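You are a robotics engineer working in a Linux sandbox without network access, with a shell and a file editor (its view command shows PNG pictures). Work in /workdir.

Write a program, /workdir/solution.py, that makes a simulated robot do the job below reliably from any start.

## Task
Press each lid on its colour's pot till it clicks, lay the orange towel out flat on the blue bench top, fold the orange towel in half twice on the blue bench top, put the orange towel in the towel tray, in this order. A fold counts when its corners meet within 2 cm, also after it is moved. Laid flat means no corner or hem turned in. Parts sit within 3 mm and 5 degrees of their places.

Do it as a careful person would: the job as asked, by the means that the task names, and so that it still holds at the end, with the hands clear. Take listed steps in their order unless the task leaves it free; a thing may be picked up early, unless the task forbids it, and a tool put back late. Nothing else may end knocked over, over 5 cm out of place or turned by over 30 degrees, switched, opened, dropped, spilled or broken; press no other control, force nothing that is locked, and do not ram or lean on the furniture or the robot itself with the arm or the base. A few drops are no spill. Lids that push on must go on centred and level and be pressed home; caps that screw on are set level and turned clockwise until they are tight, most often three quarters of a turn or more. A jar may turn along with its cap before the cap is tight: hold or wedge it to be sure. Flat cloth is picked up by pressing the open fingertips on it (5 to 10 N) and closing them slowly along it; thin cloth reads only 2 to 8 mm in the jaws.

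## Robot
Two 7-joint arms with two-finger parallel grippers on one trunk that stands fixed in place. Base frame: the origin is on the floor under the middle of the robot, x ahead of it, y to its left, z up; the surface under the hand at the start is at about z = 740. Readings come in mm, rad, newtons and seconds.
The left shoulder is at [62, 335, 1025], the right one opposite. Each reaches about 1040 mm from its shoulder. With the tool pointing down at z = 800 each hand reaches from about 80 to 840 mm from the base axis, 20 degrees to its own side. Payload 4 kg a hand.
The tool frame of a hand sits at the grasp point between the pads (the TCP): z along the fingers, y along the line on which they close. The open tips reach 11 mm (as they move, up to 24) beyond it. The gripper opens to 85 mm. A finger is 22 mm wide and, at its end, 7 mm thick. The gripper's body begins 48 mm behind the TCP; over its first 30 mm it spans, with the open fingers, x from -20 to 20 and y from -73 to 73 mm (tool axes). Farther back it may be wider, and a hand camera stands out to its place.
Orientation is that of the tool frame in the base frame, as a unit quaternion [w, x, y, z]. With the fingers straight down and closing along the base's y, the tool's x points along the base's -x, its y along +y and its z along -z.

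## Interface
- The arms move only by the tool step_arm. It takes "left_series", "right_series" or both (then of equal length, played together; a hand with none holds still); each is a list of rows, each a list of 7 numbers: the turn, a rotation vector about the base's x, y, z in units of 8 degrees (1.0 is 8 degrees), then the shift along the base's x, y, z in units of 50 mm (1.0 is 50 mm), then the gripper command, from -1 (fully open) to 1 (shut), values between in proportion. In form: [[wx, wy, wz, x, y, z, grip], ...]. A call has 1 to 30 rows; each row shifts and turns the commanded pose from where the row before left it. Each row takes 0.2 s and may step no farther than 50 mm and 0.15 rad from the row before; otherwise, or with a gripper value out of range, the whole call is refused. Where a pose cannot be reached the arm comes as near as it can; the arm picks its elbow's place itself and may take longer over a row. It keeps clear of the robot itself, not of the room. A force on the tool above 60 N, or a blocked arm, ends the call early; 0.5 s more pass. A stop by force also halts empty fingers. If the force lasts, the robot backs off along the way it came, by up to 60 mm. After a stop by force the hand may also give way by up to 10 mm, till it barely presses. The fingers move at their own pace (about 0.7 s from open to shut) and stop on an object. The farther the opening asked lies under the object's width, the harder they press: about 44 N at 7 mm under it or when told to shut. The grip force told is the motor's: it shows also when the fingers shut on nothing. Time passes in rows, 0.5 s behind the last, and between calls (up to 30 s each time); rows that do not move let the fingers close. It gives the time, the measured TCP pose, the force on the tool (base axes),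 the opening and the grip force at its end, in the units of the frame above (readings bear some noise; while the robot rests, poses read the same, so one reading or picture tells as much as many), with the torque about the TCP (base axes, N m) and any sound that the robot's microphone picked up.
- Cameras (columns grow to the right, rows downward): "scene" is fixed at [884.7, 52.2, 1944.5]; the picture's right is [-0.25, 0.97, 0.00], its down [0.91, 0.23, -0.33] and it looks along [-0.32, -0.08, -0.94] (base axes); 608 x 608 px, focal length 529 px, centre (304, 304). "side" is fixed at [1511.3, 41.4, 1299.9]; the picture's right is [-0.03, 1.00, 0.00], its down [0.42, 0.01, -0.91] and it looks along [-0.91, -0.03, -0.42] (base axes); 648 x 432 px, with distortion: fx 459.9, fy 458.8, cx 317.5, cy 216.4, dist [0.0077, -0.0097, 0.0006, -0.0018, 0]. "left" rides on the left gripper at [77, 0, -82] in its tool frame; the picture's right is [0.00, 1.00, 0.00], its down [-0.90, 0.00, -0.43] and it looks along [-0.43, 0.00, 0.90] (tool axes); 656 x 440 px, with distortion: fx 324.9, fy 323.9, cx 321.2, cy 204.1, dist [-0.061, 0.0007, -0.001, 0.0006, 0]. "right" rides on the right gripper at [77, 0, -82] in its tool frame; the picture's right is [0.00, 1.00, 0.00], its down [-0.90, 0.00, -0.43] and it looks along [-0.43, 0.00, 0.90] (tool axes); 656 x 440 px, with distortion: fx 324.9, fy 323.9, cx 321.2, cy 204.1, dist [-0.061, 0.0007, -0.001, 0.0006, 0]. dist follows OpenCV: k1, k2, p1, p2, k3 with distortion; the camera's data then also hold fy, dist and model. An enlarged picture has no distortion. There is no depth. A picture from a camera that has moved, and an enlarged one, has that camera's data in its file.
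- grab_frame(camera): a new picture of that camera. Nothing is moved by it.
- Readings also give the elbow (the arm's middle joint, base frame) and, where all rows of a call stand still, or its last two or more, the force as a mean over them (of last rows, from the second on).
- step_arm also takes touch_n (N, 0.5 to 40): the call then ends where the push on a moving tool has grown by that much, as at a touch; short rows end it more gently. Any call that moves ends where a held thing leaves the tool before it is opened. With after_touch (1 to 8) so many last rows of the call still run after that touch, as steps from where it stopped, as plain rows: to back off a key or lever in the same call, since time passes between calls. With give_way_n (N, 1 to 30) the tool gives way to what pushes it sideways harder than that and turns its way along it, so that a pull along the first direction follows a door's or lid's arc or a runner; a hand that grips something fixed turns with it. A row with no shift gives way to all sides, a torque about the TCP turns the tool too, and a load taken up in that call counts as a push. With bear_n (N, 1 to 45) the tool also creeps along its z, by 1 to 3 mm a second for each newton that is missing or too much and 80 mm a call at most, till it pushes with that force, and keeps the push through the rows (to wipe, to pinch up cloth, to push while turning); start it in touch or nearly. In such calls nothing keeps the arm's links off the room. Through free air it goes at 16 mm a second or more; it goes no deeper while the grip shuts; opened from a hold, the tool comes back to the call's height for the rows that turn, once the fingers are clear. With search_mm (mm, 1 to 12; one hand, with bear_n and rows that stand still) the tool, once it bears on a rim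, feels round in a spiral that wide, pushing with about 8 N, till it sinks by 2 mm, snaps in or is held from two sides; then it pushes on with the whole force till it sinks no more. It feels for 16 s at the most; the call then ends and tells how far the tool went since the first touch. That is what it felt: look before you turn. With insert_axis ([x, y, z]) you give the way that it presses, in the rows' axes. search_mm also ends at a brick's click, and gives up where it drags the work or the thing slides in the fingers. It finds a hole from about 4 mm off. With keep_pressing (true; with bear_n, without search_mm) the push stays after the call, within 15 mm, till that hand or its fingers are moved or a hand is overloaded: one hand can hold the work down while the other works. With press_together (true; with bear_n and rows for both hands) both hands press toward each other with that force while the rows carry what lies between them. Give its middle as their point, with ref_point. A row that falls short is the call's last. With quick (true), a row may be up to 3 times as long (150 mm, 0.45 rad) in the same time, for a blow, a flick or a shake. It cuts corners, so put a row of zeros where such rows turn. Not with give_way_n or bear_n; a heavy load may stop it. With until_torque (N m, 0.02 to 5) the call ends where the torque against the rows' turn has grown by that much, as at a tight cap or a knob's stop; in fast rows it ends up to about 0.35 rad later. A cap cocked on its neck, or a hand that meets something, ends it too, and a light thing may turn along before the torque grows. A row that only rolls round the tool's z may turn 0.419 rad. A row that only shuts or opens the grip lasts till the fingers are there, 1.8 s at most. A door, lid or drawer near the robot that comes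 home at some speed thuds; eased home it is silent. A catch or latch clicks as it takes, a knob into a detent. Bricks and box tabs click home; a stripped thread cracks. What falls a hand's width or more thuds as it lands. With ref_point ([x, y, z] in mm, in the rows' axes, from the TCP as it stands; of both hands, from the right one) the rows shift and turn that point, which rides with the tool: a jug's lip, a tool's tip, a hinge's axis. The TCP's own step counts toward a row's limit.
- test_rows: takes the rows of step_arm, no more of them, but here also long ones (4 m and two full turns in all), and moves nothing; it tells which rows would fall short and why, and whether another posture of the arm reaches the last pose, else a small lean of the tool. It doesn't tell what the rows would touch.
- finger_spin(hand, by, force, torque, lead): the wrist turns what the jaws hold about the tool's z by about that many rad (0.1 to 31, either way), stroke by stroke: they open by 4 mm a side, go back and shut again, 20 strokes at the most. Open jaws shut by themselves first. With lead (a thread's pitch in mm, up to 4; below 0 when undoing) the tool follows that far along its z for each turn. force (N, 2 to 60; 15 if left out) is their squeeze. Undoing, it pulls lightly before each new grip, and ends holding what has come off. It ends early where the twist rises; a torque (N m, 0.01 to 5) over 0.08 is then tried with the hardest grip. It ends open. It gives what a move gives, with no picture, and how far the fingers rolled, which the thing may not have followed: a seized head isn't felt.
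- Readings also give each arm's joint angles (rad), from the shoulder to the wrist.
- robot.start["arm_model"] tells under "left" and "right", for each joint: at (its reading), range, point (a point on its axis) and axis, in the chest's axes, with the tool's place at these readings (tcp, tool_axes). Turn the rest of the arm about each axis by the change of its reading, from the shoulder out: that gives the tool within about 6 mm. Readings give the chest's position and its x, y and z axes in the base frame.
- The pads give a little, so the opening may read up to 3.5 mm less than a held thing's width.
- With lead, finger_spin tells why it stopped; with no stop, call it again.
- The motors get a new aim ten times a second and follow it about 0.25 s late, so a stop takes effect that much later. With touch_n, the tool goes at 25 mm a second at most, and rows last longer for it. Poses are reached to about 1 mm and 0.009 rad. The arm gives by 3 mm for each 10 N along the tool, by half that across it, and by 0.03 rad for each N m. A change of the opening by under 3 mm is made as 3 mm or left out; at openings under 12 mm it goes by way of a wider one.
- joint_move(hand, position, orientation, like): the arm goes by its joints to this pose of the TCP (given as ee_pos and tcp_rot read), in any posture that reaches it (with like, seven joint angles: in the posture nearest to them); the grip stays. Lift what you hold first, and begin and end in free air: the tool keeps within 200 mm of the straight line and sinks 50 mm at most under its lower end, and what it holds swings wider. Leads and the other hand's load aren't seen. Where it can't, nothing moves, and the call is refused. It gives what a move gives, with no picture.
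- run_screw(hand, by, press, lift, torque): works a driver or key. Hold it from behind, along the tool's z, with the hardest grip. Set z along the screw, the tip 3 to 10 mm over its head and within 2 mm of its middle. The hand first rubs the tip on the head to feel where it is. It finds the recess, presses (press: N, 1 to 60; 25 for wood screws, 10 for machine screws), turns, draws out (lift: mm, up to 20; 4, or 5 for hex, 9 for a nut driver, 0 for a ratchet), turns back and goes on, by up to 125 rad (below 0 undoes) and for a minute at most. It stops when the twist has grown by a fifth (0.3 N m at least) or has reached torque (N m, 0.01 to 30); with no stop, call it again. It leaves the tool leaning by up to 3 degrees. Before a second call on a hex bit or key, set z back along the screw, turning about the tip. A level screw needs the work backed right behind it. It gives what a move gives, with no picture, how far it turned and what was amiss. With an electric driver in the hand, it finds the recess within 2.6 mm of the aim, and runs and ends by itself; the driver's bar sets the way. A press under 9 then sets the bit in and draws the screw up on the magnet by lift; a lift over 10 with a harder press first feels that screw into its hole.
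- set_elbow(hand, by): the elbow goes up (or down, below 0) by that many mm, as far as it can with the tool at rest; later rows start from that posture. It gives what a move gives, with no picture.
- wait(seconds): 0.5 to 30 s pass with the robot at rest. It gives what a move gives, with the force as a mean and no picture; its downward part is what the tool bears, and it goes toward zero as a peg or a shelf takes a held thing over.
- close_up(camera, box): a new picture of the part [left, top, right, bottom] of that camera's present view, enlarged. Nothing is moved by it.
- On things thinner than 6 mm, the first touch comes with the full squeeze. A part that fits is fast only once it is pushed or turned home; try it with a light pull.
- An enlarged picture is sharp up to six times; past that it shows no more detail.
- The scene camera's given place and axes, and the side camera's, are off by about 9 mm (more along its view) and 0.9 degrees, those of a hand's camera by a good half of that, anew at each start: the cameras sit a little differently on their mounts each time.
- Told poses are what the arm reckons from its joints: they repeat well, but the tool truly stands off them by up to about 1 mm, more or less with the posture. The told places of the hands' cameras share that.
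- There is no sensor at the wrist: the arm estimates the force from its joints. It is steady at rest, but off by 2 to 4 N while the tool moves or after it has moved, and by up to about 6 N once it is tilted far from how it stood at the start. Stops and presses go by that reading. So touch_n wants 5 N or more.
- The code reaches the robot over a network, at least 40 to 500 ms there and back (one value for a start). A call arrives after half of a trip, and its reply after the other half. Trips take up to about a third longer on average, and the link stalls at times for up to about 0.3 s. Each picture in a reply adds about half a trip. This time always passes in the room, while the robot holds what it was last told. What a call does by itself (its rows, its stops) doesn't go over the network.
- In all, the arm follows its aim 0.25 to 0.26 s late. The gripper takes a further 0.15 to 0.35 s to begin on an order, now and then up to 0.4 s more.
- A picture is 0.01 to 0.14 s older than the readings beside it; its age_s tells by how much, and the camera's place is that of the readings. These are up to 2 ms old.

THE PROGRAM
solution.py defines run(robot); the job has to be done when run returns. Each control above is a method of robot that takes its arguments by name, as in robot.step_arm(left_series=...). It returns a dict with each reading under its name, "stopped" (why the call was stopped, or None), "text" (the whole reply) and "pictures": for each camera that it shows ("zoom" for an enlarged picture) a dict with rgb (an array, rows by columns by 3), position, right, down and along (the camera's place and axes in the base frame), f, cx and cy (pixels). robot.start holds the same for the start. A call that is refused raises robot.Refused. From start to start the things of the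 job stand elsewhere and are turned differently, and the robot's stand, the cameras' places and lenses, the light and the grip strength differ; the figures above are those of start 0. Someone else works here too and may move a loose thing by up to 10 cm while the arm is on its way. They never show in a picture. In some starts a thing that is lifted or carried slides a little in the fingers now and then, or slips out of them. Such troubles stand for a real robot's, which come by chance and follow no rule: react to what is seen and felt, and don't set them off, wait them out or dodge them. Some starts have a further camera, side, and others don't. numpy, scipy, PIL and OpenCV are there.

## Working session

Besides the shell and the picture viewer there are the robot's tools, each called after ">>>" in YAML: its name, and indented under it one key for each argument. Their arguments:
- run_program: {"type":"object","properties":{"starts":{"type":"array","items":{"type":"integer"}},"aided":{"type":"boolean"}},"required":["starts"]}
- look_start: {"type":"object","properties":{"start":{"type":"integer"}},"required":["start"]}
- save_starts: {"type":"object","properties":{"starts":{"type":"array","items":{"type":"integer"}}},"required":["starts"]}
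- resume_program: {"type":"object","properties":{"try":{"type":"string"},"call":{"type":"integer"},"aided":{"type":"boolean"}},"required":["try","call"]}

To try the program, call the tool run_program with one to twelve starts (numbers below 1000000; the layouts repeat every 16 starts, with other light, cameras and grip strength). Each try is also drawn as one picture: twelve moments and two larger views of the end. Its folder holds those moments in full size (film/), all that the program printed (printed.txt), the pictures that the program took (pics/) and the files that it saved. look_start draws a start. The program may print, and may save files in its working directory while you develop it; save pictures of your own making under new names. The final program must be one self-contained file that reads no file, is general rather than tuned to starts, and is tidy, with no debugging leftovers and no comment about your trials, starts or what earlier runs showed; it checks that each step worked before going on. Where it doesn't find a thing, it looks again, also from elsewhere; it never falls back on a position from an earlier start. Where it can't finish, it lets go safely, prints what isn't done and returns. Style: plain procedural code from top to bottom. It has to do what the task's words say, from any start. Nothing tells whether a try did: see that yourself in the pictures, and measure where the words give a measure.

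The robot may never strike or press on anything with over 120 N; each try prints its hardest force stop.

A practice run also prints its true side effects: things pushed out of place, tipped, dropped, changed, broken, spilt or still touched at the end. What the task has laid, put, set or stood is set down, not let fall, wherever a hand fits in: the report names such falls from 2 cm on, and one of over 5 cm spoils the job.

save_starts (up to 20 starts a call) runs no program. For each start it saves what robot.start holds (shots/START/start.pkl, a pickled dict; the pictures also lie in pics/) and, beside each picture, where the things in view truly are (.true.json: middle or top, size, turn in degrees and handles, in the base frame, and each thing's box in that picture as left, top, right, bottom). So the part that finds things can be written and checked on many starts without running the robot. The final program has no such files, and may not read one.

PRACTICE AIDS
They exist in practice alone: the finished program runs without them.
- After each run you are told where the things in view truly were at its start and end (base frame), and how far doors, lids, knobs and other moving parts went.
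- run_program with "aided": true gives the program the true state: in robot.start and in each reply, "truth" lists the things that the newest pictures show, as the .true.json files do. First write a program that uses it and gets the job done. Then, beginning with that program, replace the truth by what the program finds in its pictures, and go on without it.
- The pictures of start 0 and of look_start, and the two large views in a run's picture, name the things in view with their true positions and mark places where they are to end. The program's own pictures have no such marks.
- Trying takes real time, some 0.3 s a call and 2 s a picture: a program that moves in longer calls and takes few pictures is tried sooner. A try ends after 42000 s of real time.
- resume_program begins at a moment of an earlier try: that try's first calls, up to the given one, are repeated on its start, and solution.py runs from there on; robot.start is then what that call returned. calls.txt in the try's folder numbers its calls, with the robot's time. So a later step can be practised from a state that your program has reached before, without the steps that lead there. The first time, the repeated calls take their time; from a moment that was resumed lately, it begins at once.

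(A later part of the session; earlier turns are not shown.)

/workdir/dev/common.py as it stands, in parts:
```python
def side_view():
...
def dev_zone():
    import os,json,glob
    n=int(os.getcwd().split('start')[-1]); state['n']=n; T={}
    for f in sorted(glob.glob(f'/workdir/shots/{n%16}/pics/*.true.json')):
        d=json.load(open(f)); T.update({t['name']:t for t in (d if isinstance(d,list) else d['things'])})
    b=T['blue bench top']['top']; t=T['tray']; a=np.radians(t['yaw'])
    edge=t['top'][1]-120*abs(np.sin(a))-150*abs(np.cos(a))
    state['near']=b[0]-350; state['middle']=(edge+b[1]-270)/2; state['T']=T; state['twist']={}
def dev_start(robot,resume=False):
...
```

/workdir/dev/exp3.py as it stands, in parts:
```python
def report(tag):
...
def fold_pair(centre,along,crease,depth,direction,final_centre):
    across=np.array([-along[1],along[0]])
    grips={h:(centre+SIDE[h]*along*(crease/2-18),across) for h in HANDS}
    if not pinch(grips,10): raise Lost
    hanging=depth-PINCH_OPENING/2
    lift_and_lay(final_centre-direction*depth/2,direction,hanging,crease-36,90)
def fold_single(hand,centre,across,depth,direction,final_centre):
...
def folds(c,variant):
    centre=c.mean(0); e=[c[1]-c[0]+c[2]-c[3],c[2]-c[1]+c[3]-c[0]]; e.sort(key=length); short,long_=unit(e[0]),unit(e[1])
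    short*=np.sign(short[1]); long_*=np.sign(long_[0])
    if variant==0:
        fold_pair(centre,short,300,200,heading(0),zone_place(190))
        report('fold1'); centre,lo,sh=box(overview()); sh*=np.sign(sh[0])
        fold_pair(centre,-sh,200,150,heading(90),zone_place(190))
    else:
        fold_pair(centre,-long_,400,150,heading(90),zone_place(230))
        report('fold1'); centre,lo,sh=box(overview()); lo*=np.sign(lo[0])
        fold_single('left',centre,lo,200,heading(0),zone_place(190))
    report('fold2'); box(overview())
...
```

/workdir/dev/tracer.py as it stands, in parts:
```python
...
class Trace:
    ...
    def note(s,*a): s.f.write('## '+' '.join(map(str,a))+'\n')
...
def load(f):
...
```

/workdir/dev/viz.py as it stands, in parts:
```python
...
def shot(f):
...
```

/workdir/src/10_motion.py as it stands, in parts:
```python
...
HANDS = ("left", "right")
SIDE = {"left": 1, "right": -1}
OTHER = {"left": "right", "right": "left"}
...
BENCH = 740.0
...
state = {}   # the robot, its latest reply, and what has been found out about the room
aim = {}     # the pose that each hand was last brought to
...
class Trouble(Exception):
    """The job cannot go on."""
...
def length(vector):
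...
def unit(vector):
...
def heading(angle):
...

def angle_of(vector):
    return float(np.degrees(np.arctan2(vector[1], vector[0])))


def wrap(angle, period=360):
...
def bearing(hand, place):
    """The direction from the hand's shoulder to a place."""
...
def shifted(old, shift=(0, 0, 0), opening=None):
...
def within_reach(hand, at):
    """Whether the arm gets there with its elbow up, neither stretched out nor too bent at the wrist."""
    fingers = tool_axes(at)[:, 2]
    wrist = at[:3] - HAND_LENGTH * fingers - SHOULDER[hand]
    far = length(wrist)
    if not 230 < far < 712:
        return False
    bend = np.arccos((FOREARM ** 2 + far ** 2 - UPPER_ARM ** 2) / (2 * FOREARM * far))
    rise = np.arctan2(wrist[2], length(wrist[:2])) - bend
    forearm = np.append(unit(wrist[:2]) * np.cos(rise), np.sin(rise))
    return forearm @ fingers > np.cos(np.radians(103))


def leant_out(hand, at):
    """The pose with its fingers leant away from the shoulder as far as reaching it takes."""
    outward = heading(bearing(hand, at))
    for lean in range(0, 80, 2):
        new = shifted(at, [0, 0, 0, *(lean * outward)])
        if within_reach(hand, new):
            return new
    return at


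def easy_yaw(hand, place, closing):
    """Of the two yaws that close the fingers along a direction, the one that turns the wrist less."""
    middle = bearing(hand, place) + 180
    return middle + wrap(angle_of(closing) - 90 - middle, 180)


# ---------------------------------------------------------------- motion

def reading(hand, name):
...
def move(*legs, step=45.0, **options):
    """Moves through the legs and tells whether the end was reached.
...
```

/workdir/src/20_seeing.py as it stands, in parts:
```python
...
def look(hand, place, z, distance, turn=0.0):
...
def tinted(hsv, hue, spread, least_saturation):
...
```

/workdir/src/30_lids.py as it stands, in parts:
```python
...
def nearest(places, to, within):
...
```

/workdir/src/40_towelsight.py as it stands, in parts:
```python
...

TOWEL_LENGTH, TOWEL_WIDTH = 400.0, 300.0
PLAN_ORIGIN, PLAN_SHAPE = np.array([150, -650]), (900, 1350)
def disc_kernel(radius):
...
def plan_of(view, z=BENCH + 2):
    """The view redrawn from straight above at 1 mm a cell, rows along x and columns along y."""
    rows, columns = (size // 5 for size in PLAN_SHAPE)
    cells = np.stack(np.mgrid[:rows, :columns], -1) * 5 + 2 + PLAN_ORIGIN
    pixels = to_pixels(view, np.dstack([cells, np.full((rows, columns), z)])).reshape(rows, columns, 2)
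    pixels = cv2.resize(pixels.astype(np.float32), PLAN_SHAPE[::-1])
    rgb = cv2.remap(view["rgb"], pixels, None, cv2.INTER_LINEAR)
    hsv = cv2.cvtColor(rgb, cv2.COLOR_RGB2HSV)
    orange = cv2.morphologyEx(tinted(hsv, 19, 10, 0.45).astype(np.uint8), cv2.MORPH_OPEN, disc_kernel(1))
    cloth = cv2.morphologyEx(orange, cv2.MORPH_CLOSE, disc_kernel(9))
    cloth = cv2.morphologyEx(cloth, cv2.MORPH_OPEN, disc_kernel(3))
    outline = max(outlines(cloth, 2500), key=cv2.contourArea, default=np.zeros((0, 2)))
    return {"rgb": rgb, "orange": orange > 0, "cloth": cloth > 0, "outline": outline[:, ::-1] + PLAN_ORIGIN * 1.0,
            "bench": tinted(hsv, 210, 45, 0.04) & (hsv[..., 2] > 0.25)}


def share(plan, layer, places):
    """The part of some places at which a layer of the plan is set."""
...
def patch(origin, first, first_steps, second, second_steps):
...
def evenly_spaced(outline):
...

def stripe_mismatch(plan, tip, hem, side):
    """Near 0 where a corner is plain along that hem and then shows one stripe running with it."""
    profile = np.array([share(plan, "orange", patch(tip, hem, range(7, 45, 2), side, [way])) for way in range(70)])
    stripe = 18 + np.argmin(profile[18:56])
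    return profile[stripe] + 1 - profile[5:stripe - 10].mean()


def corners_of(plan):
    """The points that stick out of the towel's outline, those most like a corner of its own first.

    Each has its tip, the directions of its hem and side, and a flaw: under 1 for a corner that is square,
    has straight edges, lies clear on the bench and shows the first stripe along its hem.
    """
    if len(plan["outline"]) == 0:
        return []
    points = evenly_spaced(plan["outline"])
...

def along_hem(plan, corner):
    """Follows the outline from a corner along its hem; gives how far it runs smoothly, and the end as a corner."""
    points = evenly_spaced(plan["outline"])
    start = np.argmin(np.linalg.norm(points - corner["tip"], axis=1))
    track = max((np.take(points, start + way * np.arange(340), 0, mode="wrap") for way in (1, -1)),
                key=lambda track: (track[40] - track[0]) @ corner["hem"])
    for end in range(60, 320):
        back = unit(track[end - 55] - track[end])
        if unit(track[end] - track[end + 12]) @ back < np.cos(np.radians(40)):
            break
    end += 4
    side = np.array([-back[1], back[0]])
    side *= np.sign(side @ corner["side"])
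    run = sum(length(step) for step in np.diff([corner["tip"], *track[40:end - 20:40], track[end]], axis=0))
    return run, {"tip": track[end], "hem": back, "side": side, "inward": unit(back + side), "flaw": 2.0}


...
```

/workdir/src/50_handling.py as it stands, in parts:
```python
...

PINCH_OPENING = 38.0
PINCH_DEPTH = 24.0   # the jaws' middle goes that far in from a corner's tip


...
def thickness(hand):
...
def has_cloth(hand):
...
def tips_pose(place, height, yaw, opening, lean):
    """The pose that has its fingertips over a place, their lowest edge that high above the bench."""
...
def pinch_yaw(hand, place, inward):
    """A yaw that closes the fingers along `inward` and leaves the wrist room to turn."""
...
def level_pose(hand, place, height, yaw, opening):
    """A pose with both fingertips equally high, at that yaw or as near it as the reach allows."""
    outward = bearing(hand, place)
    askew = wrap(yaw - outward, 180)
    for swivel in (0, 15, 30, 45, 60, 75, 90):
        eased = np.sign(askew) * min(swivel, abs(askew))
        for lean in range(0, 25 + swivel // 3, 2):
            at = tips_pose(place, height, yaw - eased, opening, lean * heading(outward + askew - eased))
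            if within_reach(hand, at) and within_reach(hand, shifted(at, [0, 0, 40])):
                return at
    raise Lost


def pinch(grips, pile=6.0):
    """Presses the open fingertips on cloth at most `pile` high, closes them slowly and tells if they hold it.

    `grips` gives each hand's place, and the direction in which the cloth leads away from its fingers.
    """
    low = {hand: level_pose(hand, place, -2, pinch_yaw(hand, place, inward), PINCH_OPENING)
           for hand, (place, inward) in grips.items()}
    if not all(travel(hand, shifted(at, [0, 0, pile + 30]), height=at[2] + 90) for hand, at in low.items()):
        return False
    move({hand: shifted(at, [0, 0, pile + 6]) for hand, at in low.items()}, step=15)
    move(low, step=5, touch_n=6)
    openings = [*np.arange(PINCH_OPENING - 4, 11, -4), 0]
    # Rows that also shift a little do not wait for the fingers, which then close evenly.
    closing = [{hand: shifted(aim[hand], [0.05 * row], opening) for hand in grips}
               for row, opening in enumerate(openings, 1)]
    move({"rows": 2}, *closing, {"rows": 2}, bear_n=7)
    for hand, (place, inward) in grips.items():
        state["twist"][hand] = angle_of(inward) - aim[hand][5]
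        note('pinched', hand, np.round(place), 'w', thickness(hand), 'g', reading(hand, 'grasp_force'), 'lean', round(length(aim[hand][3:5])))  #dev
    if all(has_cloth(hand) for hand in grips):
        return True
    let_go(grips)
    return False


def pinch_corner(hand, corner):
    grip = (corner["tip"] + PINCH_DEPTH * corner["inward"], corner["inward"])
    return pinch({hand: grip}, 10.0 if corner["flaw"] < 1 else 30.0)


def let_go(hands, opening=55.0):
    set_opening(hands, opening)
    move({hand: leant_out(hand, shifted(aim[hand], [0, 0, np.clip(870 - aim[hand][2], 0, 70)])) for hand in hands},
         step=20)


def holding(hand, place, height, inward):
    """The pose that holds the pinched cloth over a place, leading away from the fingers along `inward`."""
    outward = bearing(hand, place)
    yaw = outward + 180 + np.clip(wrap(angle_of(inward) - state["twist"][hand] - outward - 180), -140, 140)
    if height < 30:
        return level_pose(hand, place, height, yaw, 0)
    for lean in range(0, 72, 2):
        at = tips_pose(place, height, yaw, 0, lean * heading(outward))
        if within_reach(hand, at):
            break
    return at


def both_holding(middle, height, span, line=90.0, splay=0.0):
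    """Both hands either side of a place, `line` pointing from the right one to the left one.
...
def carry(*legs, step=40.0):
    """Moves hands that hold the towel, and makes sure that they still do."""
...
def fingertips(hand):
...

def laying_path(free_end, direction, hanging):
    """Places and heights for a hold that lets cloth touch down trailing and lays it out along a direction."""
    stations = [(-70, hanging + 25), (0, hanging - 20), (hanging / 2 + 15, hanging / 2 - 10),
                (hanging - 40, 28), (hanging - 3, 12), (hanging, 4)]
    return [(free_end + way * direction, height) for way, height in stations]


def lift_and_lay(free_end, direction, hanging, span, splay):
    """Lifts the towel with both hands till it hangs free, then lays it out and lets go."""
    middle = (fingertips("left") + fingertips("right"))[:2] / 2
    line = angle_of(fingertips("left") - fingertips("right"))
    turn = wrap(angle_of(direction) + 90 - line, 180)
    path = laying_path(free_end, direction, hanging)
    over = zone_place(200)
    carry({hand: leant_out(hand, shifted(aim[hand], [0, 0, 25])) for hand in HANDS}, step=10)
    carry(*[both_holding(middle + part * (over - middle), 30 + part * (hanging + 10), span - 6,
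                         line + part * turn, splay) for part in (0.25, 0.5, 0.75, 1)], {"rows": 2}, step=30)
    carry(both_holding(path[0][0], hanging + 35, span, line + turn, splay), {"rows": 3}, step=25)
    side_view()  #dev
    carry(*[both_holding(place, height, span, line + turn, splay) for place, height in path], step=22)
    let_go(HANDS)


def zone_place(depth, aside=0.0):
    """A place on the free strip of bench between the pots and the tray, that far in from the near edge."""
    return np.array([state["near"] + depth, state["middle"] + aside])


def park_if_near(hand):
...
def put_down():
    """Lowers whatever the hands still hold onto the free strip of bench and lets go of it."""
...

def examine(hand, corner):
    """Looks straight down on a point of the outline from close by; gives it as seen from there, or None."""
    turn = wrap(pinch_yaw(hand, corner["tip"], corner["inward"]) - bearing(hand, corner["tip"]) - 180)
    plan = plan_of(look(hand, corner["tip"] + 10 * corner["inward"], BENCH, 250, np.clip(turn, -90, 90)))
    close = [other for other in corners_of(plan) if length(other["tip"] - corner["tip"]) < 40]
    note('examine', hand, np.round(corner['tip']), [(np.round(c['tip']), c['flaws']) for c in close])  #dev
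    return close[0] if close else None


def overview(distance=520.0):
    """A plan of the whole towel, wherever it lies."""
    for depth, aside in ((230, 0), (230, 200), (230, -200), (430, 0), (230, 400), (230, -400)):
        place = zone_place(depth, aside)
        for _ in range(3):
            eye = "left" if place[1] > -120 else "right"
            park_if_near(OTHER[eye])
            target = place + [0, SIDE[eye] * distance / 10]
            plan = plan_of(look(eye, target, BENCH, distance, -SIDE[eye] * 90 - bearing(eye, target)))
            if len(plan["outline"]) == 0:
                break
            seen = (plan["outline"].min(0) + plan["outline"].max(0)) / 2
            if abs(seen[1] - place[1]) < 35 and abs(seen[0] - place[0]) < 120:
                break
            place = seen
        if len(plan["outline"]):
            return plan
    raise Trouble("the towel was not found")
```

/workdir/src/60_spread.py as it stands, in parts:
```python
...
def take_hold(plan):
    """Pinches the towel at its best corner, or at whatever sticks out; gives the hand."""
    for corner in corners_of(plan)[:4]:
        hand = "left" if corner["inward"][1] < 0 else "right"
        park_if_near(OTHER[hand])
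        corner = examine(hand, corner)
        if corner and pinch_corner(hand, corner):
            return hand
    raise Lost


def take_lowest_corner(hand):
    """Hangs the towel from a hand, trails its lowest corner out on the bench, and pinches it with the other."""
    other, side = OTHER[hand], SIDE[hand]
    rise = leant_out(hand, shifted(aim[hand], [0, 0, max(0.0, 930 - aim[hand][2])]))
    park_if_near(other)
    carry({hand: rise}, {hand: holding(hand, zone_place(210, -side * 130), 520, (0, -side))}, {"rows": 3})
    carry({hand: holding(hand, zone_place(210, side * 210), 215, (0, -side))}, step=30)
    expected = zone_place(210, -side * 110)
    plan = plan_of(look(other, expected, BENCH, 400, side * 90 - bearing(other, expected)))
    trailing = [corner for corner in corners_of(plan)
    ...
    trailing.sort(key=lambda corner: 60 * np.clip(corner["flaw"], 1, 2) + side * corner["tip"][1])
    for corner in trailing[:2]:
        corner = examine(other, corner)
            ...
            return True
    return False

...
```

View /workdir/v/a.png

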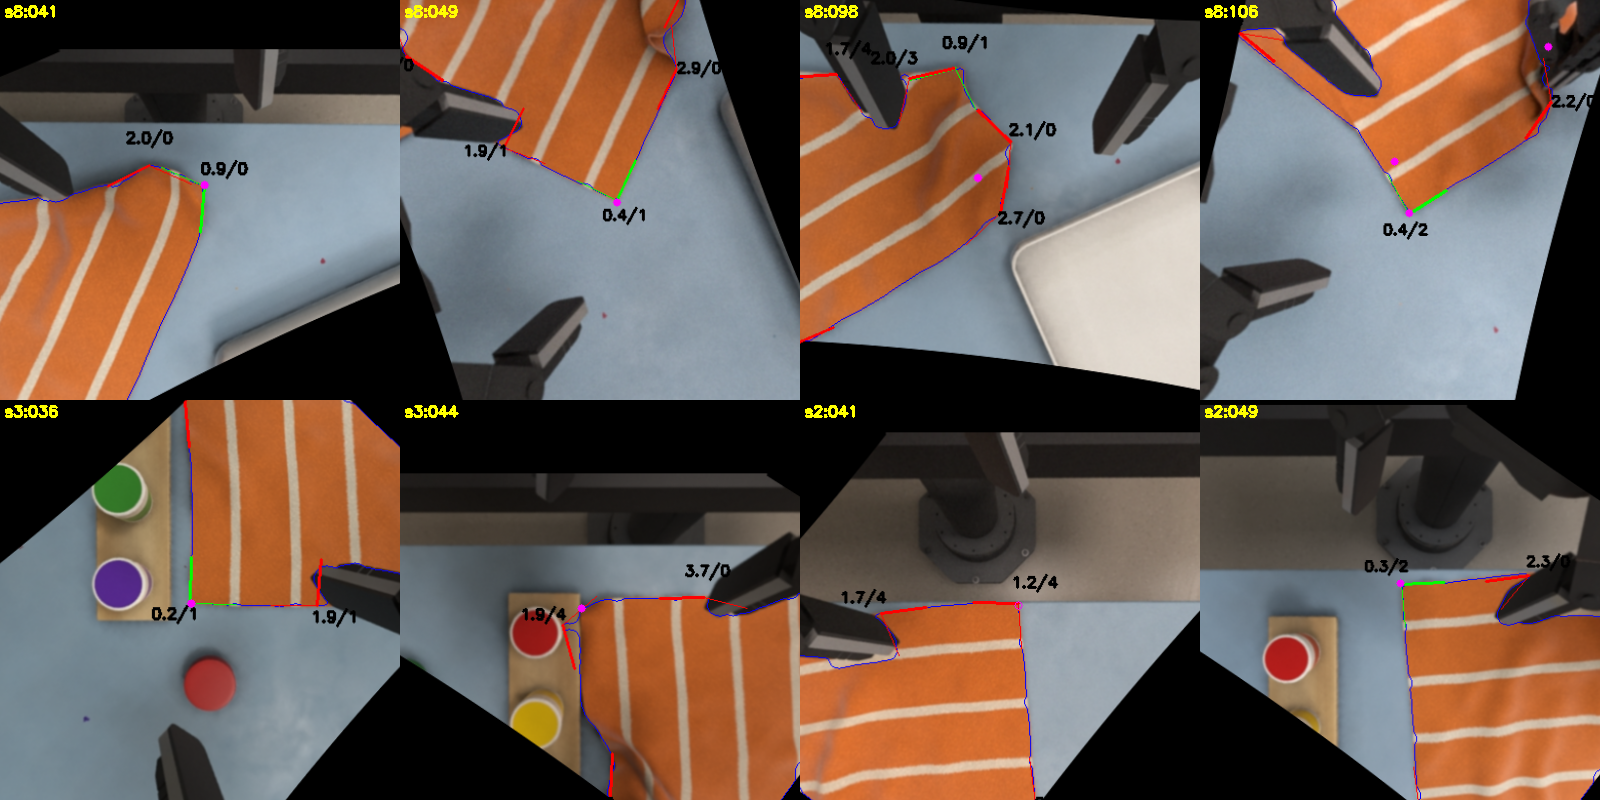

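```bash
cd /workdir && python3 - <<'EOF'
import re
p='src/40_towelsight.py'; t=open(p).read()
t=t.replace("TOWEL_LENGTH, TOWEL_WIDTH = 400.0, 300.0","TOWEL_LENGTH, TOWEL_WIDTH = 426.0, 294.0")
t=t.replace("""    orange = cv2.morphologyEx(tinted(hsv, 19, 10, 0.45).astype(np.uint8), cv2.MORPH_OPEN, disc_kernel(1))
""","""    orange = tinted(hsv, 19, 10, 0.45)
    if orange.any():
        hue, saturation = np.median(hsv[orange][:, :2], axis=0)
        orange = tinted(hsv, hue, 7, max(0.45, 0.68 * saturation))
    orange = cv2.morphologyEx(orange.astype(np.uint8), cv2.MORPH_OPEN, disc_kernel(2))
""")
a=t.index("def stripe_mismatch"); b=t.index("def corners_of")
t=t[:a]+'''def stripe_mismatch(plan, start, hem, side):
    """Near 0 where the cloth is plain along that hem and then shows one stripe running with it."""
    profile = np.array([share(plan, "orange", patch(start, hem, range(7, 45, 2), side, [way])) for way in range(60)])
    stripe = 18 + np.argmin(profile[18:56])
    return profile[stripe] + 1 - profile[5:stripe - 10].mean()


'''+t[b:]
a=t.index("def along_hem")
t=t[:a]+'''def hem_end(plan, corner):
    """Follows a hem from its corner along the outline; gives its other end, or None if too little of it is bare."""
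    points = evenly_spaced(plan["outline"])
    start = np.argmin(np.linalg.norm(points - corner["tip"], axis=1))
    track = max((np.take(points, start + way * np.arange(350), 0, mode="wrap") for way in (1, -1)),
                key=lambda track: (track[40] - track[0]) @ corner["hem"])
    for end in range(60, 330):
        back = unit(track[end - 55] - track[end])
        if unit(track[end] - track[end + 12]) @ back < np.cos(np.radians(40)):
            break
    sense = np.sign(left_of(corner["hem"]) @ corner["side"])
    stretches = [(track[way], unit(track[way + 50] - track[way])) for way in range(20, end - 80, 20)]
    striped = [stripe_mismatch(plan, place, hem, sense * left_of(hem)) < 0.5 for place, hem in stretches]
    tip, side = track[end + 4], -sense * left_of(back)
    if not 215 < length(tip - corner["tip"]) < TOWEL_WIDTH + 14 or np.mean(striped) < 0.8:
        return None
    return {"tip": tip, "hem": back, "side": side, "inward": unit(back + side), "flaw": 2.0}


def bare_hems(plan):
    """The hems that lie open to the hands, the best first, each as its clean corner and its other end."""
    corners = corners_of(plan)
    hems = []
    for corner in corners:
        end = hem_end(plan, corner) if corner["flaw"] < 1.2 else None
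        if end:
            match = [other for other in corners if length(other["tip"] - end["tip"]) < 16 and other["flaw"] < 1]
            hems.append((corner, match[0] if match and match[0]["hem"] @ end["hem"] > 0.8 else end))
    return sorted(hems, key=lambda hem: 20 * (hem[0]["flaw"] + hem[1]["flaw"]) - length(hem[0]["tip"] - hem[1]["tip"]))


def flat_corners(plan):
    """The four corners in turn if the towel lies flat and open, else None."""
    corners = [corner["tip"] for corner in corners_of(plan) if corner["flaw"] < 1.2]
    note('flat?', [(np.round(c['tip']), c['flaws']) for c in corners_of(plan)])  #dev
    if len(corners) != 4:
        return None
    middle = np.mean(corners, 0)
    corners = np.array(sorted(corners, key=lambda tip: angle_of(tip - middle)))
    sides = np.sort(np.linalg.norm(corners - np.roll(corners, 1, 0), axis=1))
    area = cv2.contourArea(plan["outline"].astype(np.float32)) / (TOWEL_LENGTH * TOWEL_WIDTH)
    note('sides', np.round(sides), 'area', round(area, 3))  #dev
    full_size = np.all(np.abs(sides - np.repeat([TOWEL_WIDTH, TOWEL_LENGTH], 2)) < 14)
    return corners if full_size and area > 0.95 else None
'''
open(p,'w').write(t)

p='src/10_motion.py'; t=open(p).read()
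t=t.replace('''def angle_of(vector):''','''def left_of(direction):
    return np.array([-direction[1], direction[0]])


def angle_of(vector):''')
t=t.replace("if not 230 < far < 712:","if not 260 < far < 712:")
t=t.replace('''    """The pose with its fingers leant away from the shoulder as far as reaching it takes."""
    outward = heading(bearing(hand, at))
    for lean in range(0, 80, 2):''','''    """The pose with its fingers leant away from the shoulder, or toward it, as far as reaching it takes."""
    outward = heading(bearing(hand, at))
    for lean in sorted(range(-30, 80, 2), key=abs):''')
a=t.index("def easy_yaw"); b=t.index("# ---------------------------------------------------------------- motion")
t=t[:a]+t[b:]
open(p,'w').write(t)

p='src/50_handling.py'; t=open(p).read()
t=t.replace('''PINCH_OPENING = 38.0
PINCH_DEPTH = 24.0   # the jaws' middle goes that far in from a corner's tip
''','''PINCH_OPENING = 44.0
PINCH_DEPTH = 35.0   # the jaws' middle goes that far in from a corner's tip
''')
t=t.replace("for lean in range(0, 25 + swivel // 3, 2):","for lean in sorted(range(-24, 25 + swivel // 3, 2), key=abs):")
t=t.replace('''    for lean in range(0, 72, 2):
        at = tips_pose(place, height, yaw, 0, lean * heading(outward))
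        if within_reach(hand, at):
            break
    return at''','''    for lean in sorted(range(-30, 72, 2), key=abs):
        at = tips_pose(place, height, yaw, 0, lean * heading(outward))
        if within_reach(hand, at):
            break
    return at''')
t=t.replace("if all(has_cloth(hand) for hand in grips):\n        return True\n    let_go(grips)","if all(thickness(hand) > 1.7 for hand in grips):\n        return True\n    let_go(grips)")
a=t.index("def pinch_corner"); b=t.index("def let_go")
t=t[:a]+'''def room_at(place):
    """How far a place on the bench is from the pot rack, the tray and the near edge."""
    gaps = [place[0] - state["near"] + 12]
    for centre, along, half_sizes in (state["rack"], state["tray"]):
        beyond = np.abs([(place - centre) @ along, (place - centre) @ left_of(along)]) - half_sizes
        gaps.append(length(np.maximum(beyond, 0)) + min(beyond.max(), 0))
    return min(gaps)


def fingers_fit(place, closing):
    reach = PINCH_OPENING / 2 + 18
    return all(room_at(point) > 3 for point in patch(place, closing, (-reach, 0, reach), left_of(closing), (-13, 13)))


def corner_grip(corner):
    """Where and along which direction the fingers have room to pinch up a corner, or None."""
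    for depth in PINCH_DEPTH + np.array([0, 15, 30, 50]):
        for turn in (0, 30, -30, 60, -60):
            place, closing = corner["tip"] + depth * corner["inward"], heading(angle_of(corner["inward"]) + turn)
            if fingers_fit(place, closing):
                return place, closing
    return None


def take_corner(hand, corner):
    """Looks closely at a point of the towel's outline and pinches it up; tells whether that worked."""
    for _ in range(3):
        turn = wrap(pinch_yaw(hand, corner["tip"], corner["inward"]) - bearing(hand, corner["tip"]) - 180)
        plan = plan_of(look(hand, corner["tip"] + 10 * corner["inward"], BENCH, 250, np.clip(turn, -90, 90)))
        close = [seen for seen in corners_of(plan) if length(seen["tip"] - corner["tip"]) < 45]
        note('examine', hand, np.round(corner['tip']), [(np.round(c['tip']), c['flaws']) for c in close])  #dev
        if not close:
            return False
        tip = nearest([seen["tip"] for seen in close], corner["tip"], 45)
        corner = close[0] if close[0]["flaw"] < 1 else dict(corner, tip=tip)
        grip = corner_grip(corner)
        if grip is None:
            return False
        if pinch({hand: grip}, 30.0):
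            return True
    return False


'''+t[b:]
a=t.index("def laying_path"); b=t.index("def zone_place")
t=t[:a]+'''def laying_path(free_end, direction, hanging):
    """Places and heights for a hold that lets cloth touch down trailing and lays it out along a direction."""
    stations = [(-70, hanging + 25), (0, hanging - 20), (hanging / 2 + 15, hanging / 2 - 10),
                (hanging - 40, 28), (hanging - 3, 12), (hanging, 4)]
    return [(free_end + way * direction, height) for way, height in stations]


def hoist(to, height, span, line, splay):
    """Lifts the towel with both hands to over a place, turning their line the short way; gives that line."""
    middle = (fingertips("left") + fingertips("right")) / 2 - [0, 0, BENCH - 25]
    start = angle_of(fingertips("left") - fingertips("right"))
    turn = wrap(line - start, 180)
    carry({hand: leant_out(hand, shifted(aim[hand], [0, 0, 25])) for hand in HANDS}, step=10)
    carry(*[both_holding(middle[:2] + part * (to - middle[:2]), middle[2] + part * (height - middle[2]), span,
                         start + part * turn, splay) for part in (0.25, 0.5, 0.75, 1)], step=30)
    return start + turn


def tauten(middle, height, most):
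    """Draws the hands apart till the cloth between them pulls; gives a span that keeps it nearly taut."""
    taut = not move(both_holding(middle, height, most), step=3, touch_n=5)
    span = length(fingertips("left") - fingertips("right")) - 9 * taut
    note('taut', taut, round(span), reading('left', 'ft_force'), reading('right', 'ft_force'))  #dev
    carry(both_holding(middle, height, span))
    return span


'''+t[b:]
a=t.index("def examine"); b=t.index("def overview")
t=t[:a]+t[b:]
open(p,'w').write(t)

p='src/60_spread.py'; t=open(p).read()
t=t.replace('''        corner = examine(hand, corner)
        if corner and pinch_corner(hand, corner):
            return hand''','''        if corner_grip(corner) and take_corner(hand, corner):
            return hand''')
a=t.index("    for corner in trailing[:2]:"); 
t=t[:a]+'''    return any(take_corner(other, corner) for corner in trailing[:2])


def lay_as_triangle(plan):
    """Holds the towel by two opposite ends and lays it down, which bares a corner and a hem on top."""
    hand = take_hold(plan)
    if not any(take_lowest_corner(hand) for _ in range(2)):
        raise Lost
    carry(both_holding(zone_place(240), 330, 230), both_holding(zone_place(260), 400, 250))
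    span = tauten(zone_place(260), 400, 410)
    carry(both_holding(zone_place(420), 340, span), {"rows": 2}, step=25)
    side_view()  #dev
    aside = max(range(-60, 61, 10), key=lambda aside: min(
        room_at(zone_place(95, aside + way * (span / 2 + 40))) for way in (-1, 1)) - abs(aside) / 10)
    carry(both_holding(zone_place(330), 215, span), both_holding(zone_place(115, aside), 62, span),
          both_holding(zone_place(95, aside), 58, span), step=26)
    let_go(HANDS)


def lay_from_hem(clean, other):
    """Takes the towel by both ends of a hem and lays it toward the robot, till that hem is past the bench's edge.

    Let go in free air there, the pinched corners fall open.
    """
    first = "left" if other["tip"][1] > clean["tip"][1] else "right"
    park_if_near(OTHER[first])
    if not take_corner(first, other):
        raise Lost
    carry({first: shifted(aim[first], [*(25 * other["inward"] + 15 * other["hem"]), 14])}, step=12)
    if not take_corner(OTHER[first], clean):
        raise Lost
    span = min(length(fingertips("left") - fingertips("right")), 175)
    hoist(zone_place(230), 430, span, 90, 0)
    span = tauten(zone_place(230), 430, 235)
    hanging = TOWEL_LENGTH - 38
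    path = laying_path(zone_place(hanging - 30), heading(180), hanging)
    carry(both_holding(*path[0], span), {"rows": 3}, step=25)
    side_view()  #dev
    carry(*[both_holding(place, height + 8, span) for place, height in path[1:-1]], step=24)
    let_go(HANDS)
    side_view()  #dev
    draw_out(zone_place(hanging - 65), 105)


def draw_out(start, way):
    """Presses the shut fingertips on the towel's far end and slides it away from the robot."""
    def pressing(further, height):
        return {hand: level_pose(hand, start + [further, SIDE[hand] * 110], height, 180, 0) for hand in HANDS}

    carry_on = move({hand: shifted(at, [0, 0, 60]) for hand, at in pressing(0, 0).items()}, pressing(0, 14))
    if carry_on:
        move(pressing(0, -2), step=5, touch_n=6)
        move({"rows": 2}, *[pressing(further, 0) for further in np.linspace(0, way, 12)[1:]], bear_n=6)
    move({hand: leant_out(hand, shifted(aim[hand], [0, 0, 50])) for hand in HANDS}, step=15)


def spread_towel():
    """Gives the corners of the towel once it lies flat."""
    for _ in range(state.get("rounds", 8)):
        plan = overview()
        corners = flat_corners(plan)
        if corners is not None:
            return corners
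        hems = [hem for hem in bare_hems(plan) if all(corner_grip(end) for end in hem)]
        note('ACTION', 'triangle' if not hems else ('hem', [(np.round(c['tip']), round(float(c['flaw']), 1)) for c in hems[0]]))  #dev
        try:
            if hems:
                lay_from_hem(*hems[0])
            else:
                lay_as_triangle(plan)
        except Lost:
            note('LOST')  #dev
            put_down()
    raise Trouble("the towel was not laid out flat")
'''
open(p,'w').write(t)

p='dev/common.py'; t=open(p).read()
t=t.replace("state['T']=T;","state['T']=T; state['rack']=(np.array([state['near']+190,b[1]-300]),heading(0),np.array([152,30])); state['tray']=(np.array(t['top'][:2]),heading(t['yaw']),np.array([150,120]));")
open(p,'w').write(t)
p='dev/exp3.py'; t=open(p).read()
t=t.replace("    lift_and_lay(final_centre-direction*depth/2,direction,hanging,crease-36,90)","""    path=laying_path(final_centre-direction*depth/2,direction,hanging); span=crease-36-3
    line=hoist(centre,hanging+45,span,angle_of(direction)+90,90)
    carry(both_holding(*path[0],span,line,90),{'rows':3},step=20)
    side_view()
    carry(*[both_holding(p,h,span,line,90) for p,h in path[1:]],step=20)
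    report('laid')
    let_go(HANDS)""")
t=t.replace("across=np.array([-along[1],along[0]])","across=left_of(along)")
t=t.replace("fold_pair(centre,short,300,200,","fold_pair(centre,short,294,213,").replace("fold_pair(centre,-sh,200,150,","fold_pair(centre,-sh,213,147,").replace("fold_pair(centre,-long_,400,150,heading(90),zone_place(230))","fold_pair(centre,-long_,426,147,heading(90),zone_place(245))").replace("centre,lo,200,","centre,lo,213,")
open(p,'w').write(t)
EOF
python3 build.py dev/common.py dev/exp3.py && cat > /tmp/t.py <<'EOF'
import sys; sys.path.insert(0,'/workdir/dev')
from viz import *
import re
for f in sorted(glob.glob('/workdir/runs/0[01][90]_start*/shot_*.pkl')):
    v=shot(f)
    if 'overview' not in v['who']: continue
    o=np.array(v['truth']['orange towel']['own_corners'])[:,:2]
    h=s.bare_hems(s.plan_of(v))
    print(v['name'],[[ (int(np.argmin(np.linalg.norm(o-c['tip'],axis=1))),round(np.linalg.norm(o-c['tip'],axis=1).min())) for c in x] for x in h],end='; ')
EOF
python3 /tmp/t.py; python3 -c "
import pickle; d=pickle.load(open('/workdir/shots/0/start.pkl','rb'))
print([j['range'] for j in d['arm_model']['left']['joints']] if 'joints' in d['arm_model']['left'] else d['arm_model']['left'].keys())"
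```

```text
1083 lines
s0:005 []; s0:009 []; s0:036 [[(2, 4), (3, 13)], [(3, 13), (2, 4)]]; s1:005 []; s1:032 [[(2, 4), (3, 12)]]; s15:005 []; s15:041 [[(2, 7), (3, 1)], [(3, 1), (2, 7)]]; s2:005 [[(2, 34), (3, 7)], [(3, 7), (2, 30)]]; s2:008 [[(2, 33), (3, 7)], [(3, 7), (2, 30)]]; s2:035 [[(0, 3), (1, 7)]]; s2:038 [[(0, 3), (1, 7)], [(3, 24), (2, 3)]]; s4:005 []; s4:032 [[(2, 7), (3, 25)]]; s8:005 []; s8:009 []; s8:036 [[(2, 4), (3, 4)], [(3, 4), (2, 4)]]; s0:005 []; s0:008 []; s0:036 []; s0:065 []; s0:100 []; s1:005 []; s1:033 [[(2, 4), (3, 9)]]; s1:059 [[(1, 3), (0, 5)], [(2, 2), (3, 22)]]; s1:077 [[(2, 3), (3, 9)]]; s2:005 [[(3, 6), (2, 30)]]; s2:008 [[(3, 6), (2, 30)]]; s2:035 [[(1, 4), (0, 8)]]; s2:038 [[(1, 5), (0, 8)]]; s2:066 []; s2:069 []; s2:086 []; s3:005 []; s3:033 [[(1, 1), (0, 4)], [(0, 4), (1, 1)], [(2, 4), (3, 10)]]; s3:060 []; s3:089 []; s4:005 []; s4:037 []; s4:065 []; s4:102 []; s4:105 []; s5:005 []; s5:008 []; s5:035 []; s5:061 []; s5:089 []; s6:005 []; s6:008 []; s6:040 [[(3, 3), (2, 27)], [(1, 34), (0, 7)]]; s6:067 [[(1, 3), (0, 6)]]; s6:093 [[(3, 6), (2, 15)], [(2, 17), (3, 5)], [(0, 4), (1, 4)]]; s8:005 []; s8:009 []; s8:037 [[(3, 8), (2, 5)], [(2, 5), (3, 20)]]; s8:065 []; s8:094 [[(0, 0), (1, 39)]]; dict_keys(['at', 'range', 'point', 'axis', 'slides', 'tcp', 'tool_axes'])
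```

```bash
cd /workdir && python3 -c "
import pickle; d=pickle.load(open('/workdir/shots/0/start.pkl','rb'))
print(d['arm_model']['left']['range'])"; wc -l src/*
```

```text
[[-3.05433, 3.05433], [-2.19911, 2.19911], [-3.05433, 3.05433], [0.03491, 2.53073], [-3.05433, 3.05433], [-2.04204, 2.04204], [-3.05433, 3.05433]]
  215 src/10_motion.py
   76 src/20_seeing.py
  239 src/30_lids.py
  142 src/40_towelsight.py
  224 src/50_handling.py
  101 src/60_spread.py
    7 src/90_run.py
 1004 total
```

>>> run_program:
  starts: [0,1,2,3,4,5,6,8]
  aided: true

```text
start 0: the program crashed; ended at 372 s after 147 calls; force stops 0; side effects: none; picture: runs/011_start0/film.png
truly, at the start (base frame, mm): red pot lid middle [600.0, -494.0, 746.0], turned -144.0 degrees; yellow pot lid middle [489.0, -548.0, 746.0], turned -126.0 degrees; green pot lid middle [332.0, -488.0, 746.0], turned 11.0 degrees; purple pot lid middle [433.0, -651.0, 746.0], turned 5.0 degrees; orange towel middle [563.0, -28.0, 757.0], its own corners [[536.0, -58.0, 741.0], [634.0, -135.0, 743.0], [642.0, -44.0, 741.0], [527.0, 131.0, 741.0]], 31% lying open; blue bench top top [680.0, -100.0, 740.0], turned -90.0 degrees; tray top [636.0, 304.0, 744.0], turned -97.0 degrees; towel tray middle [636.0, 304.0, 757.0], turned -97.0 degrees
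truly, at the end (base frame, mm): red pot lid middle [600.0, -494.0, 746.0], turned -144.0 degrees; yellow pot lid middle [489.0, -548.0, 746.0], turned -126.0 degrees; green pot lid middle [332.0, -488.0, 746.0], turned 11.0 degrees; purple pot lid middle [433.0, -651.0, 746.0], turned 5.0 degrees; orange towel middle [439.0, -109.0, 741.0], its own corners [[298.0, 9.0, 668.0], [303.0, -196.0, 748.0], [586.0, -286.0, 741.0], [660.0, -6.0, 741.0]], 67% lying open; blue bench top top [680.0, -100.0, 740.0], turned -90.0 degrees; tray top [636.0, 304.0, 744.0], turned -97.0 degrees; towel tray middle [636.0, 304.0, 757.0], turned -97.0 degrees
Traceback (most recent call last):
  File "solution.py", line 1082, in run
    c=spread_towel(); report('flat')
  File "solution.py", line 1000, in spread_towel
    raise Trouble("the towel was not laid out flat")
<run_path>.Trouble: the towel was not laid out flat

start 1: the program crashed; ended at 328 s after 118 calls; force stops 0; side effects: none; picture: runs/011_start1/film.png
truly, at the start (base frame, mm): red pot lid middle [498.0, -451.0, 746.0], turned -143.0 degrees; yellow pot lid middle [761.0, -437.0, 746.0], turned 164.0 degrees; green pot lid middle [372.0, -310.0, 746.0], turned 126.0 degrees; purple pot lid middle [460.0, -354.0, 746.0], turned -104.0 degrees; orange towel middle [543.0, 25.0, 758.0], its own corners [[528.0, -24.0, 741.0], [603.0, -65.0, 762.0], [643.0, 60.0, 741.0], [446.0, 154.0, 741.0]], 26% lying open; blue bench top top [680.0, 50.0, 740.0], turned -90.0 degrees; tray top [537.0, 434.0, 744.0], turned -109.0 degrees; towel tray middle [537.0, 434.0, 757.0], turned -109.0 degrees
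truly, at the end (base frame, mm): red pot lid middle [498.0, -451.0, 746.0], turned -143.0 degrees; yellow pot lid middle [761.0, -437.0, 746.0], turned 164.0 degrees; green pot lid middle [372.0, -310.0, 746.0], turned 126.0 degrees; purple pot lid middle [460.0, -354.0, 746.0], turned -104.0 degrees; orange towel middle [497.0, 53.0, 755.0], its own corners [[422.0, 8.0, 749.0], [559.0, -2.0, 742.0], [500.0, 73.0, 741.0], [408.0, 35.0, 741.0]], 24% lying open; blue bench top top [680.0, 50.0, 740.0], turned -90.0 degrees; tray top [537.0, 434.0, 744.0], turned -109.0 degrees; towel tray middle [537.0, 434.0, 757.0], turned -109.0 degrees
Traceback (most recent call last):
  File "solution.py", line 1082, in run
    c=spread_towel(); report('flat')
  File "solution.py", line 1000, in spread_towel
    raise Trouble("the towel was not laid out flat")
<run_path>.Trouble: the towel was not laid out flat

start 2: the program crashed; ended at 185 s after 78 calls; force stops 0; side effects: none; picture: runs/011_start2/film.png
truly, at the start (base frame, mm): red pot lid middle [431.0, -436.0, 746.0], turned 5.0 degrees; yellow pot lid middle [819.0, -179.0, 746.0], turned 13.0 degrees; green pot lid middle [610.0, -366.0, 746.0], turned -86.0 degrees; purple pot lid middle [599.0, -488.0, 746.0], turned 81.0 degrees; orange towel middle [607.0, 52.0, 758.0], its own corners [[592.0, 24.0, 741.0], [704.0, -25.0, 754.0], [681.0, 62.0, 744.0], [508.0, 205.0, 741.0]], 30% lying open; blue bench top top [680.0, 50.0, 740.0], turned -90.0 degrees; tray top [600.0, 435.0, 744.0], turned -78.0 degrees
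truly, at the end (base frame, mm): red pot lid middle [431.0, -436.0, 746.0], turned 5.0 degrees; yellow pot lid middle [819.0, -179.0, 746.0], turned 13.0 degrees; green pot lid middle [610.0, -366.0, 746.0], turned -86.0 degrees; purple pot lid middle [599.0, -488.0, 746.0], turned 81.0 degrees; orange towel middle [424.0, 15.0, 721.0], its own corners [[642.0, 126.0, 741.0], [561.0, -127.0, 741.0], [307.0, -90.0, 591.0], [304.0, 187.0, 642.0]], 72% lying open; blue bench top top [680.0, 50.0, 740.0], turned -90.0 degrees; tray top [600.0, 435.0, 744.0], turned -78.0 degrees; towel tray middle [600.0, 435.0, 757.0], turned -78.0 degrees
Traceback (most recent call last):
  File "solution.py", line 1082, in run
    c=spread_towel(); report('flat')
  File "solution.py", line 1000, in spread_towel
    raise Trouble("the towel was not laid out flat")
<run_path>.Trouble: the towel was not laid out flat

start 3: the program crashed; ended at 389 s after 162 calls; force stops 0; side effects: none; picture: runs/011_start3/film.png
truly, at the start (base frame, mm): red pot lid middle [631.0, -178.0, 746.0], turned 45.0 degrees; yellow pot lid middle [507.0, -486.0, 746.0], turned -10.0 degrees; green pot lid middle [360.0, -393.0, 746.0], turned 75.0 degrees; purple pot lid middle [351.0, -485.0, 746.0], turned -122.0 degrees; orange towel middle [548.0, 20.0, 758.0], its own corners [[542.0, 2.0, 741.0], [555.0, -84.0, 748.0], [647.0, -23.0, 767.0], [589.0, 148.0, 741.0]], 25% lying open; blue bench top top [580.0, 50.0, 740.0], turned -90.0 degrees; tray top [439.0, 381.0, 744.0], turned -79.0 degrees; towel tray middle [439.0, 381.0, 757.0], turned -79.0 degrees
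truly, at the end (base frame, mm): red pot lid middle [631.0, -178.0, 746.0], turned 45.0 degrees; yellow pot lid middle [507.0, -486.0, 746.0], turned -10.0 degrees; green pot lid middle [360.0, -393.0, 746.0], turned 75.0 degrees; purple pot lid middle [351.0, -485.0, 746.0], turned -122.0 degrees; orange towel middle [374.0, -7.0, 747.0], its own corners [[498.0, 198.0, 744.0], [334.0, 196.0, 771.0], [340.0, -143.0, 759.0], [466.0, -163.0, 757.0]], 62% lying open; blue bench top top [580.0, 50.0, 740.0], turned -90.0 degrees; tray top [439.0, 381.0, 744.0], turned -79.0 degrees; towel tray middle [439.0, 381.0, 757.0], turned -79.0 degrees
Traceback (most recent call last):
  File "solution.py", line 1082, in run
    c=spread_towel(); report('flat')
  File "solution.py", line 1000, in spread_towel
    raise Trouble("the towel was not laid out flat")
<run_path>.Trouble: the towel was not laid out flat

start 4: the program crashed; ended at 379 s after 143 calls; force stops 0; side effects: none; picture: runs/011_start4/film.png
truly, at the start (base frame, mm): red pot lid middle [694.0, -304.0, 746.0], turned -39.0 degrees; yellow pot lid middle [335.0, -465.0, 746.0], turned -63.0 degrees; green pot lid middle [338.0, -373.0, 746.0], turned -167.0 degrees; purple pot lid middle [452.0, -411.0, 746.0], turned 47.0 degrees; orange towel middle [583.0, -15.0, 757.0], its own corners [[570.0, -38.0, 741.0], [593.0, -122.0, 756.0], [676.0, -27.0, 741.0], [590.0, 126.0, 741.0]], 28% lying open; blue bench top top [630.0, 0.0, 740.0], turned -90.0 degrees; tray top [594.0, 427.0, 744.0], turned -110.0 degrees; towel tray middle [594.0, 427.0, 757.0], turned -110.0 degrees
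truly, at the end (base frame, mm): red pot lid middle [694.0, -304.0, 746.0], turned -39.0 degrees; yellow pot lid middle [335.0, -465.0, 746.0], turned -63.0 degrees; green pot lid middle [338.0, -373.0, 746.0], turned -167.0 degrees; purple pot lid middle [452.0, -411.0, 746.0], turned 47.0 degrees; orange towel middle [505.0, -17.0, 755.0], its own corners [[589.0, 2.0, 741.0], [562.0, -36.0, 741.0], [472.0, -9.0, 761.0], [648.0, -27.0, 752.0]], 30% lying open; blue bench top top [630.0, 0.0, 740.0], turned -90.0 degrees; tray top [594.0, 427.0, 744.0], turned -110.0 degrees; towel tray middle [594.0, 427.0, 757.0], turned -110.0 degrees
Traceback (most recent call last):
  File "solution.py", line 1082, in run
    c=spread_towel(); report('flat')
  File "solution.py", line 1000, in spread_towel
    raise Trouble("the towel was not laid out flat")
<run_path>.Trouble: the towel was not laid out flat

start 5: the program crashed; ended at 366 s after 144 calls; force stops 0; side effects: none; picture: runs/011_start5/film.png
truly, at the start (base frame, mm): red pot lid middle [565.0, -431.0, 746.0], turned -174.0 degrees; yellow pot lid middle [342.0, -514.0, 746.0], turned -98.0 degrees; green pot lid middle [631.0, -531.0, 746.0], turned -125.0 degrees; purple pot lid middle [438.0, -500.0, 746.0], turned -137.0 degrees; orange towel middle [502.0, -14.0, 757.0], its own corners [[492.0, -43.0, 741.0], [533.0, -120.0, 751.0], [621.0, -6.0, 741.0], [462.0, 133.0, 741.0]], 28% lying open; blue bench top top [630.0, -50.0, 740.0], turned -90.0 degrees; tray top [523.0, 333.0, 744.0], turned -70.0 degrees; towel tray middle [523.0, 333.0, 757.0], turned -70.0 degrees
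truly, at the end (base frame, mm): red pot lid middle [565.0, -431.0, 746.0], turned -174.0 degrees; yellow pot lid middle [342.0, -514.0, 746.0], turned -98.0 degrees; green pot lid middle [631.0, -531.0, 746.0], turned -125.0 degrees; purple pot lid middle [438.0, -500.0, 746.0], turned -137.0 degrees; orange towel middle [378.0, -86.0, 727.0], its own corners [[260.0, 31.0, 619.0], [263.0, -167.0, 616.0], [543.0, -160.0, 741.0], [578.0, 37.0, 741.0]], 61% lying open; blue bench top top [630.0, -50.0, 740.0], turned -90.0 degrees; tray top [523.0, 333.0, 744.0], turned -70.0 degrees; towel tray middle [523.0, 333.0, 757.0], turned -70.0 degrees
Traceback (most recent call last):
  File "solution.py", line 1082, in run
    c=spread_towel(); report('flat')
  File "solution.py", line 1000, in spread_towel
    raise Trouble("the towel was not laid out flat")
<run_path>.Trouble: the towel was not laid out flat

start 6: the program crashed; ended at 371 s after 148 calls; force stops 0; side effects: none; picture: runs/011_start6/film.png
truly, at the start (base frame, mm): red pot lid middle [733.0, -423.0, 746.0], turned -67.0 degrees; yellow pot lid middle [546.0, -400.0, 746.0], turned -9.0 degrees; green pot lid middle [559.0, -503.0, 746.0], turned 49.0 degrees; purple pot lid middle [451.0, -428.0, 746.0], turned -126.0 degrees; orange towel middle [578.0, -1.0, 758.0], its own corners [[554.0, -37.0, 741.0], [601.0, -111.0, 757.0], [671.0, 5.0, 741.0], [549.0, 113.0, 741.0]], 24% lying open; blue bench top top [630.0, 0.0, 740.0], turned -90.0 degrees; tray top [552.0, 352.0, 744.0], turned -79.0 degrees; towel tray middle [552.0, 352.0, 757.0], turned -79.0 degrees
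truly, at the end (base frame, mm): red pot lid middle [733.0, -423.0, 746.0], turned -67.0 degrees; yellow pot lid middle [546.0, -400.0, 746.0], turned -9.0 degrees; green pot lid middle [559.0, -503.0, 746.0], turned 49.0 degrees; purple pot lid middle [451.0, -428.0, 746.0], turned -126.0 degrees; orange towel middle [520.0, -47.0, 761.0], its own corners [[573.0, -20.0, 743.0], [495.0, -92.0, 764.0], [482.0, -78.0, 741.0], [627.0, -20.0, 742.0]], 26% lying open; blue bench top top [630.0, 0.0, 740.0], turned -90.0 degrees; tray top [552.0, 352.0, 744.0], turned -79.0 degrees; towel tray middle [552.0, 352.0, 757.0], turned -79.0 degrees
Traceback (most recent call last):
  File "solution.py", line 1082, in run
    c=spread_towel(); report('flat')
  File "solution.py", line 1000, in spread_towel
    raise Trouble("the towel was not laid out flat")
<run_path>.Trouble: the towel was not laid out flat

start 8: the program crashed; ended at 323 s after 125 calls; force stops 0; side effects: none; picture: runs/011_start8/film.png
truly, at the start (base frame, mm): red pot lid middle [741.0, -435.0, 746.0], turned 127.0 degrees; yellow pot lid middle [644.0, -541.0, 746.0], turned 89.0 degrees; green pot lid middle [291.0, -541.0, 746.0], turned 87.0 degrees; purple pot lid middle [446.0, -523.0, 746.0], turned 172.0 degrees; orange towel middle [520.0, -45.0, 757.0], its own corners [[506.0, -64.0, 741.0], [517.0, -148.0, 755.0], [611.0, -63.0, 741.0], [531.0, 110.0, 741.0]], 26% lying open; blue bench top top [580.0, -100.0, 740.0], turned -90.0 degrees; tray top [529.0, 254.0, 744.0], turned -66.0 degrees; towel tray middle [529.0, 254.0, 757.0], turned -66.0 degrees
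truly, at the end (base frame, mm): red pot lid middle [741.0, -435.0, 746.0], turned 127.0 degrees; yellow pot lid middle [644.0, -541.0, 746.0], turned 89.0 degrees; green pot lid middle [291.0, -541.0, 746.0], turned 87.0 degrees; purple pot lid middle [446.0, -523.0, 746.0], turned 172.0 degrees; orange towel middle [357.0, -145.0, 749.0], its own corners [[470.0, -78.0, 747.0], [283.0, 57.0, 741.0], [538.0, -140.0, 745.0], [364.0, -350.0, 741.0]], 52% lying open; blue bench top top [580.0, -100.0, 740.0], turned -90.0 degrees; tray top [529.0, 254.0, 744.0], turned -66.0 degrees; towel tray middle [529.0, 254.0, 757.0], turned -66.0 degrees
Traceback (most recent call last):
  File "solution.py", line 1082, in run
    c=spread_towel(); report('flat')
  File "solution.py", line 1000, in spread_towel
    raise Trouble("the towel was not laid out flat")
<run_path>.Trouble: the towel was not laid out flat
```

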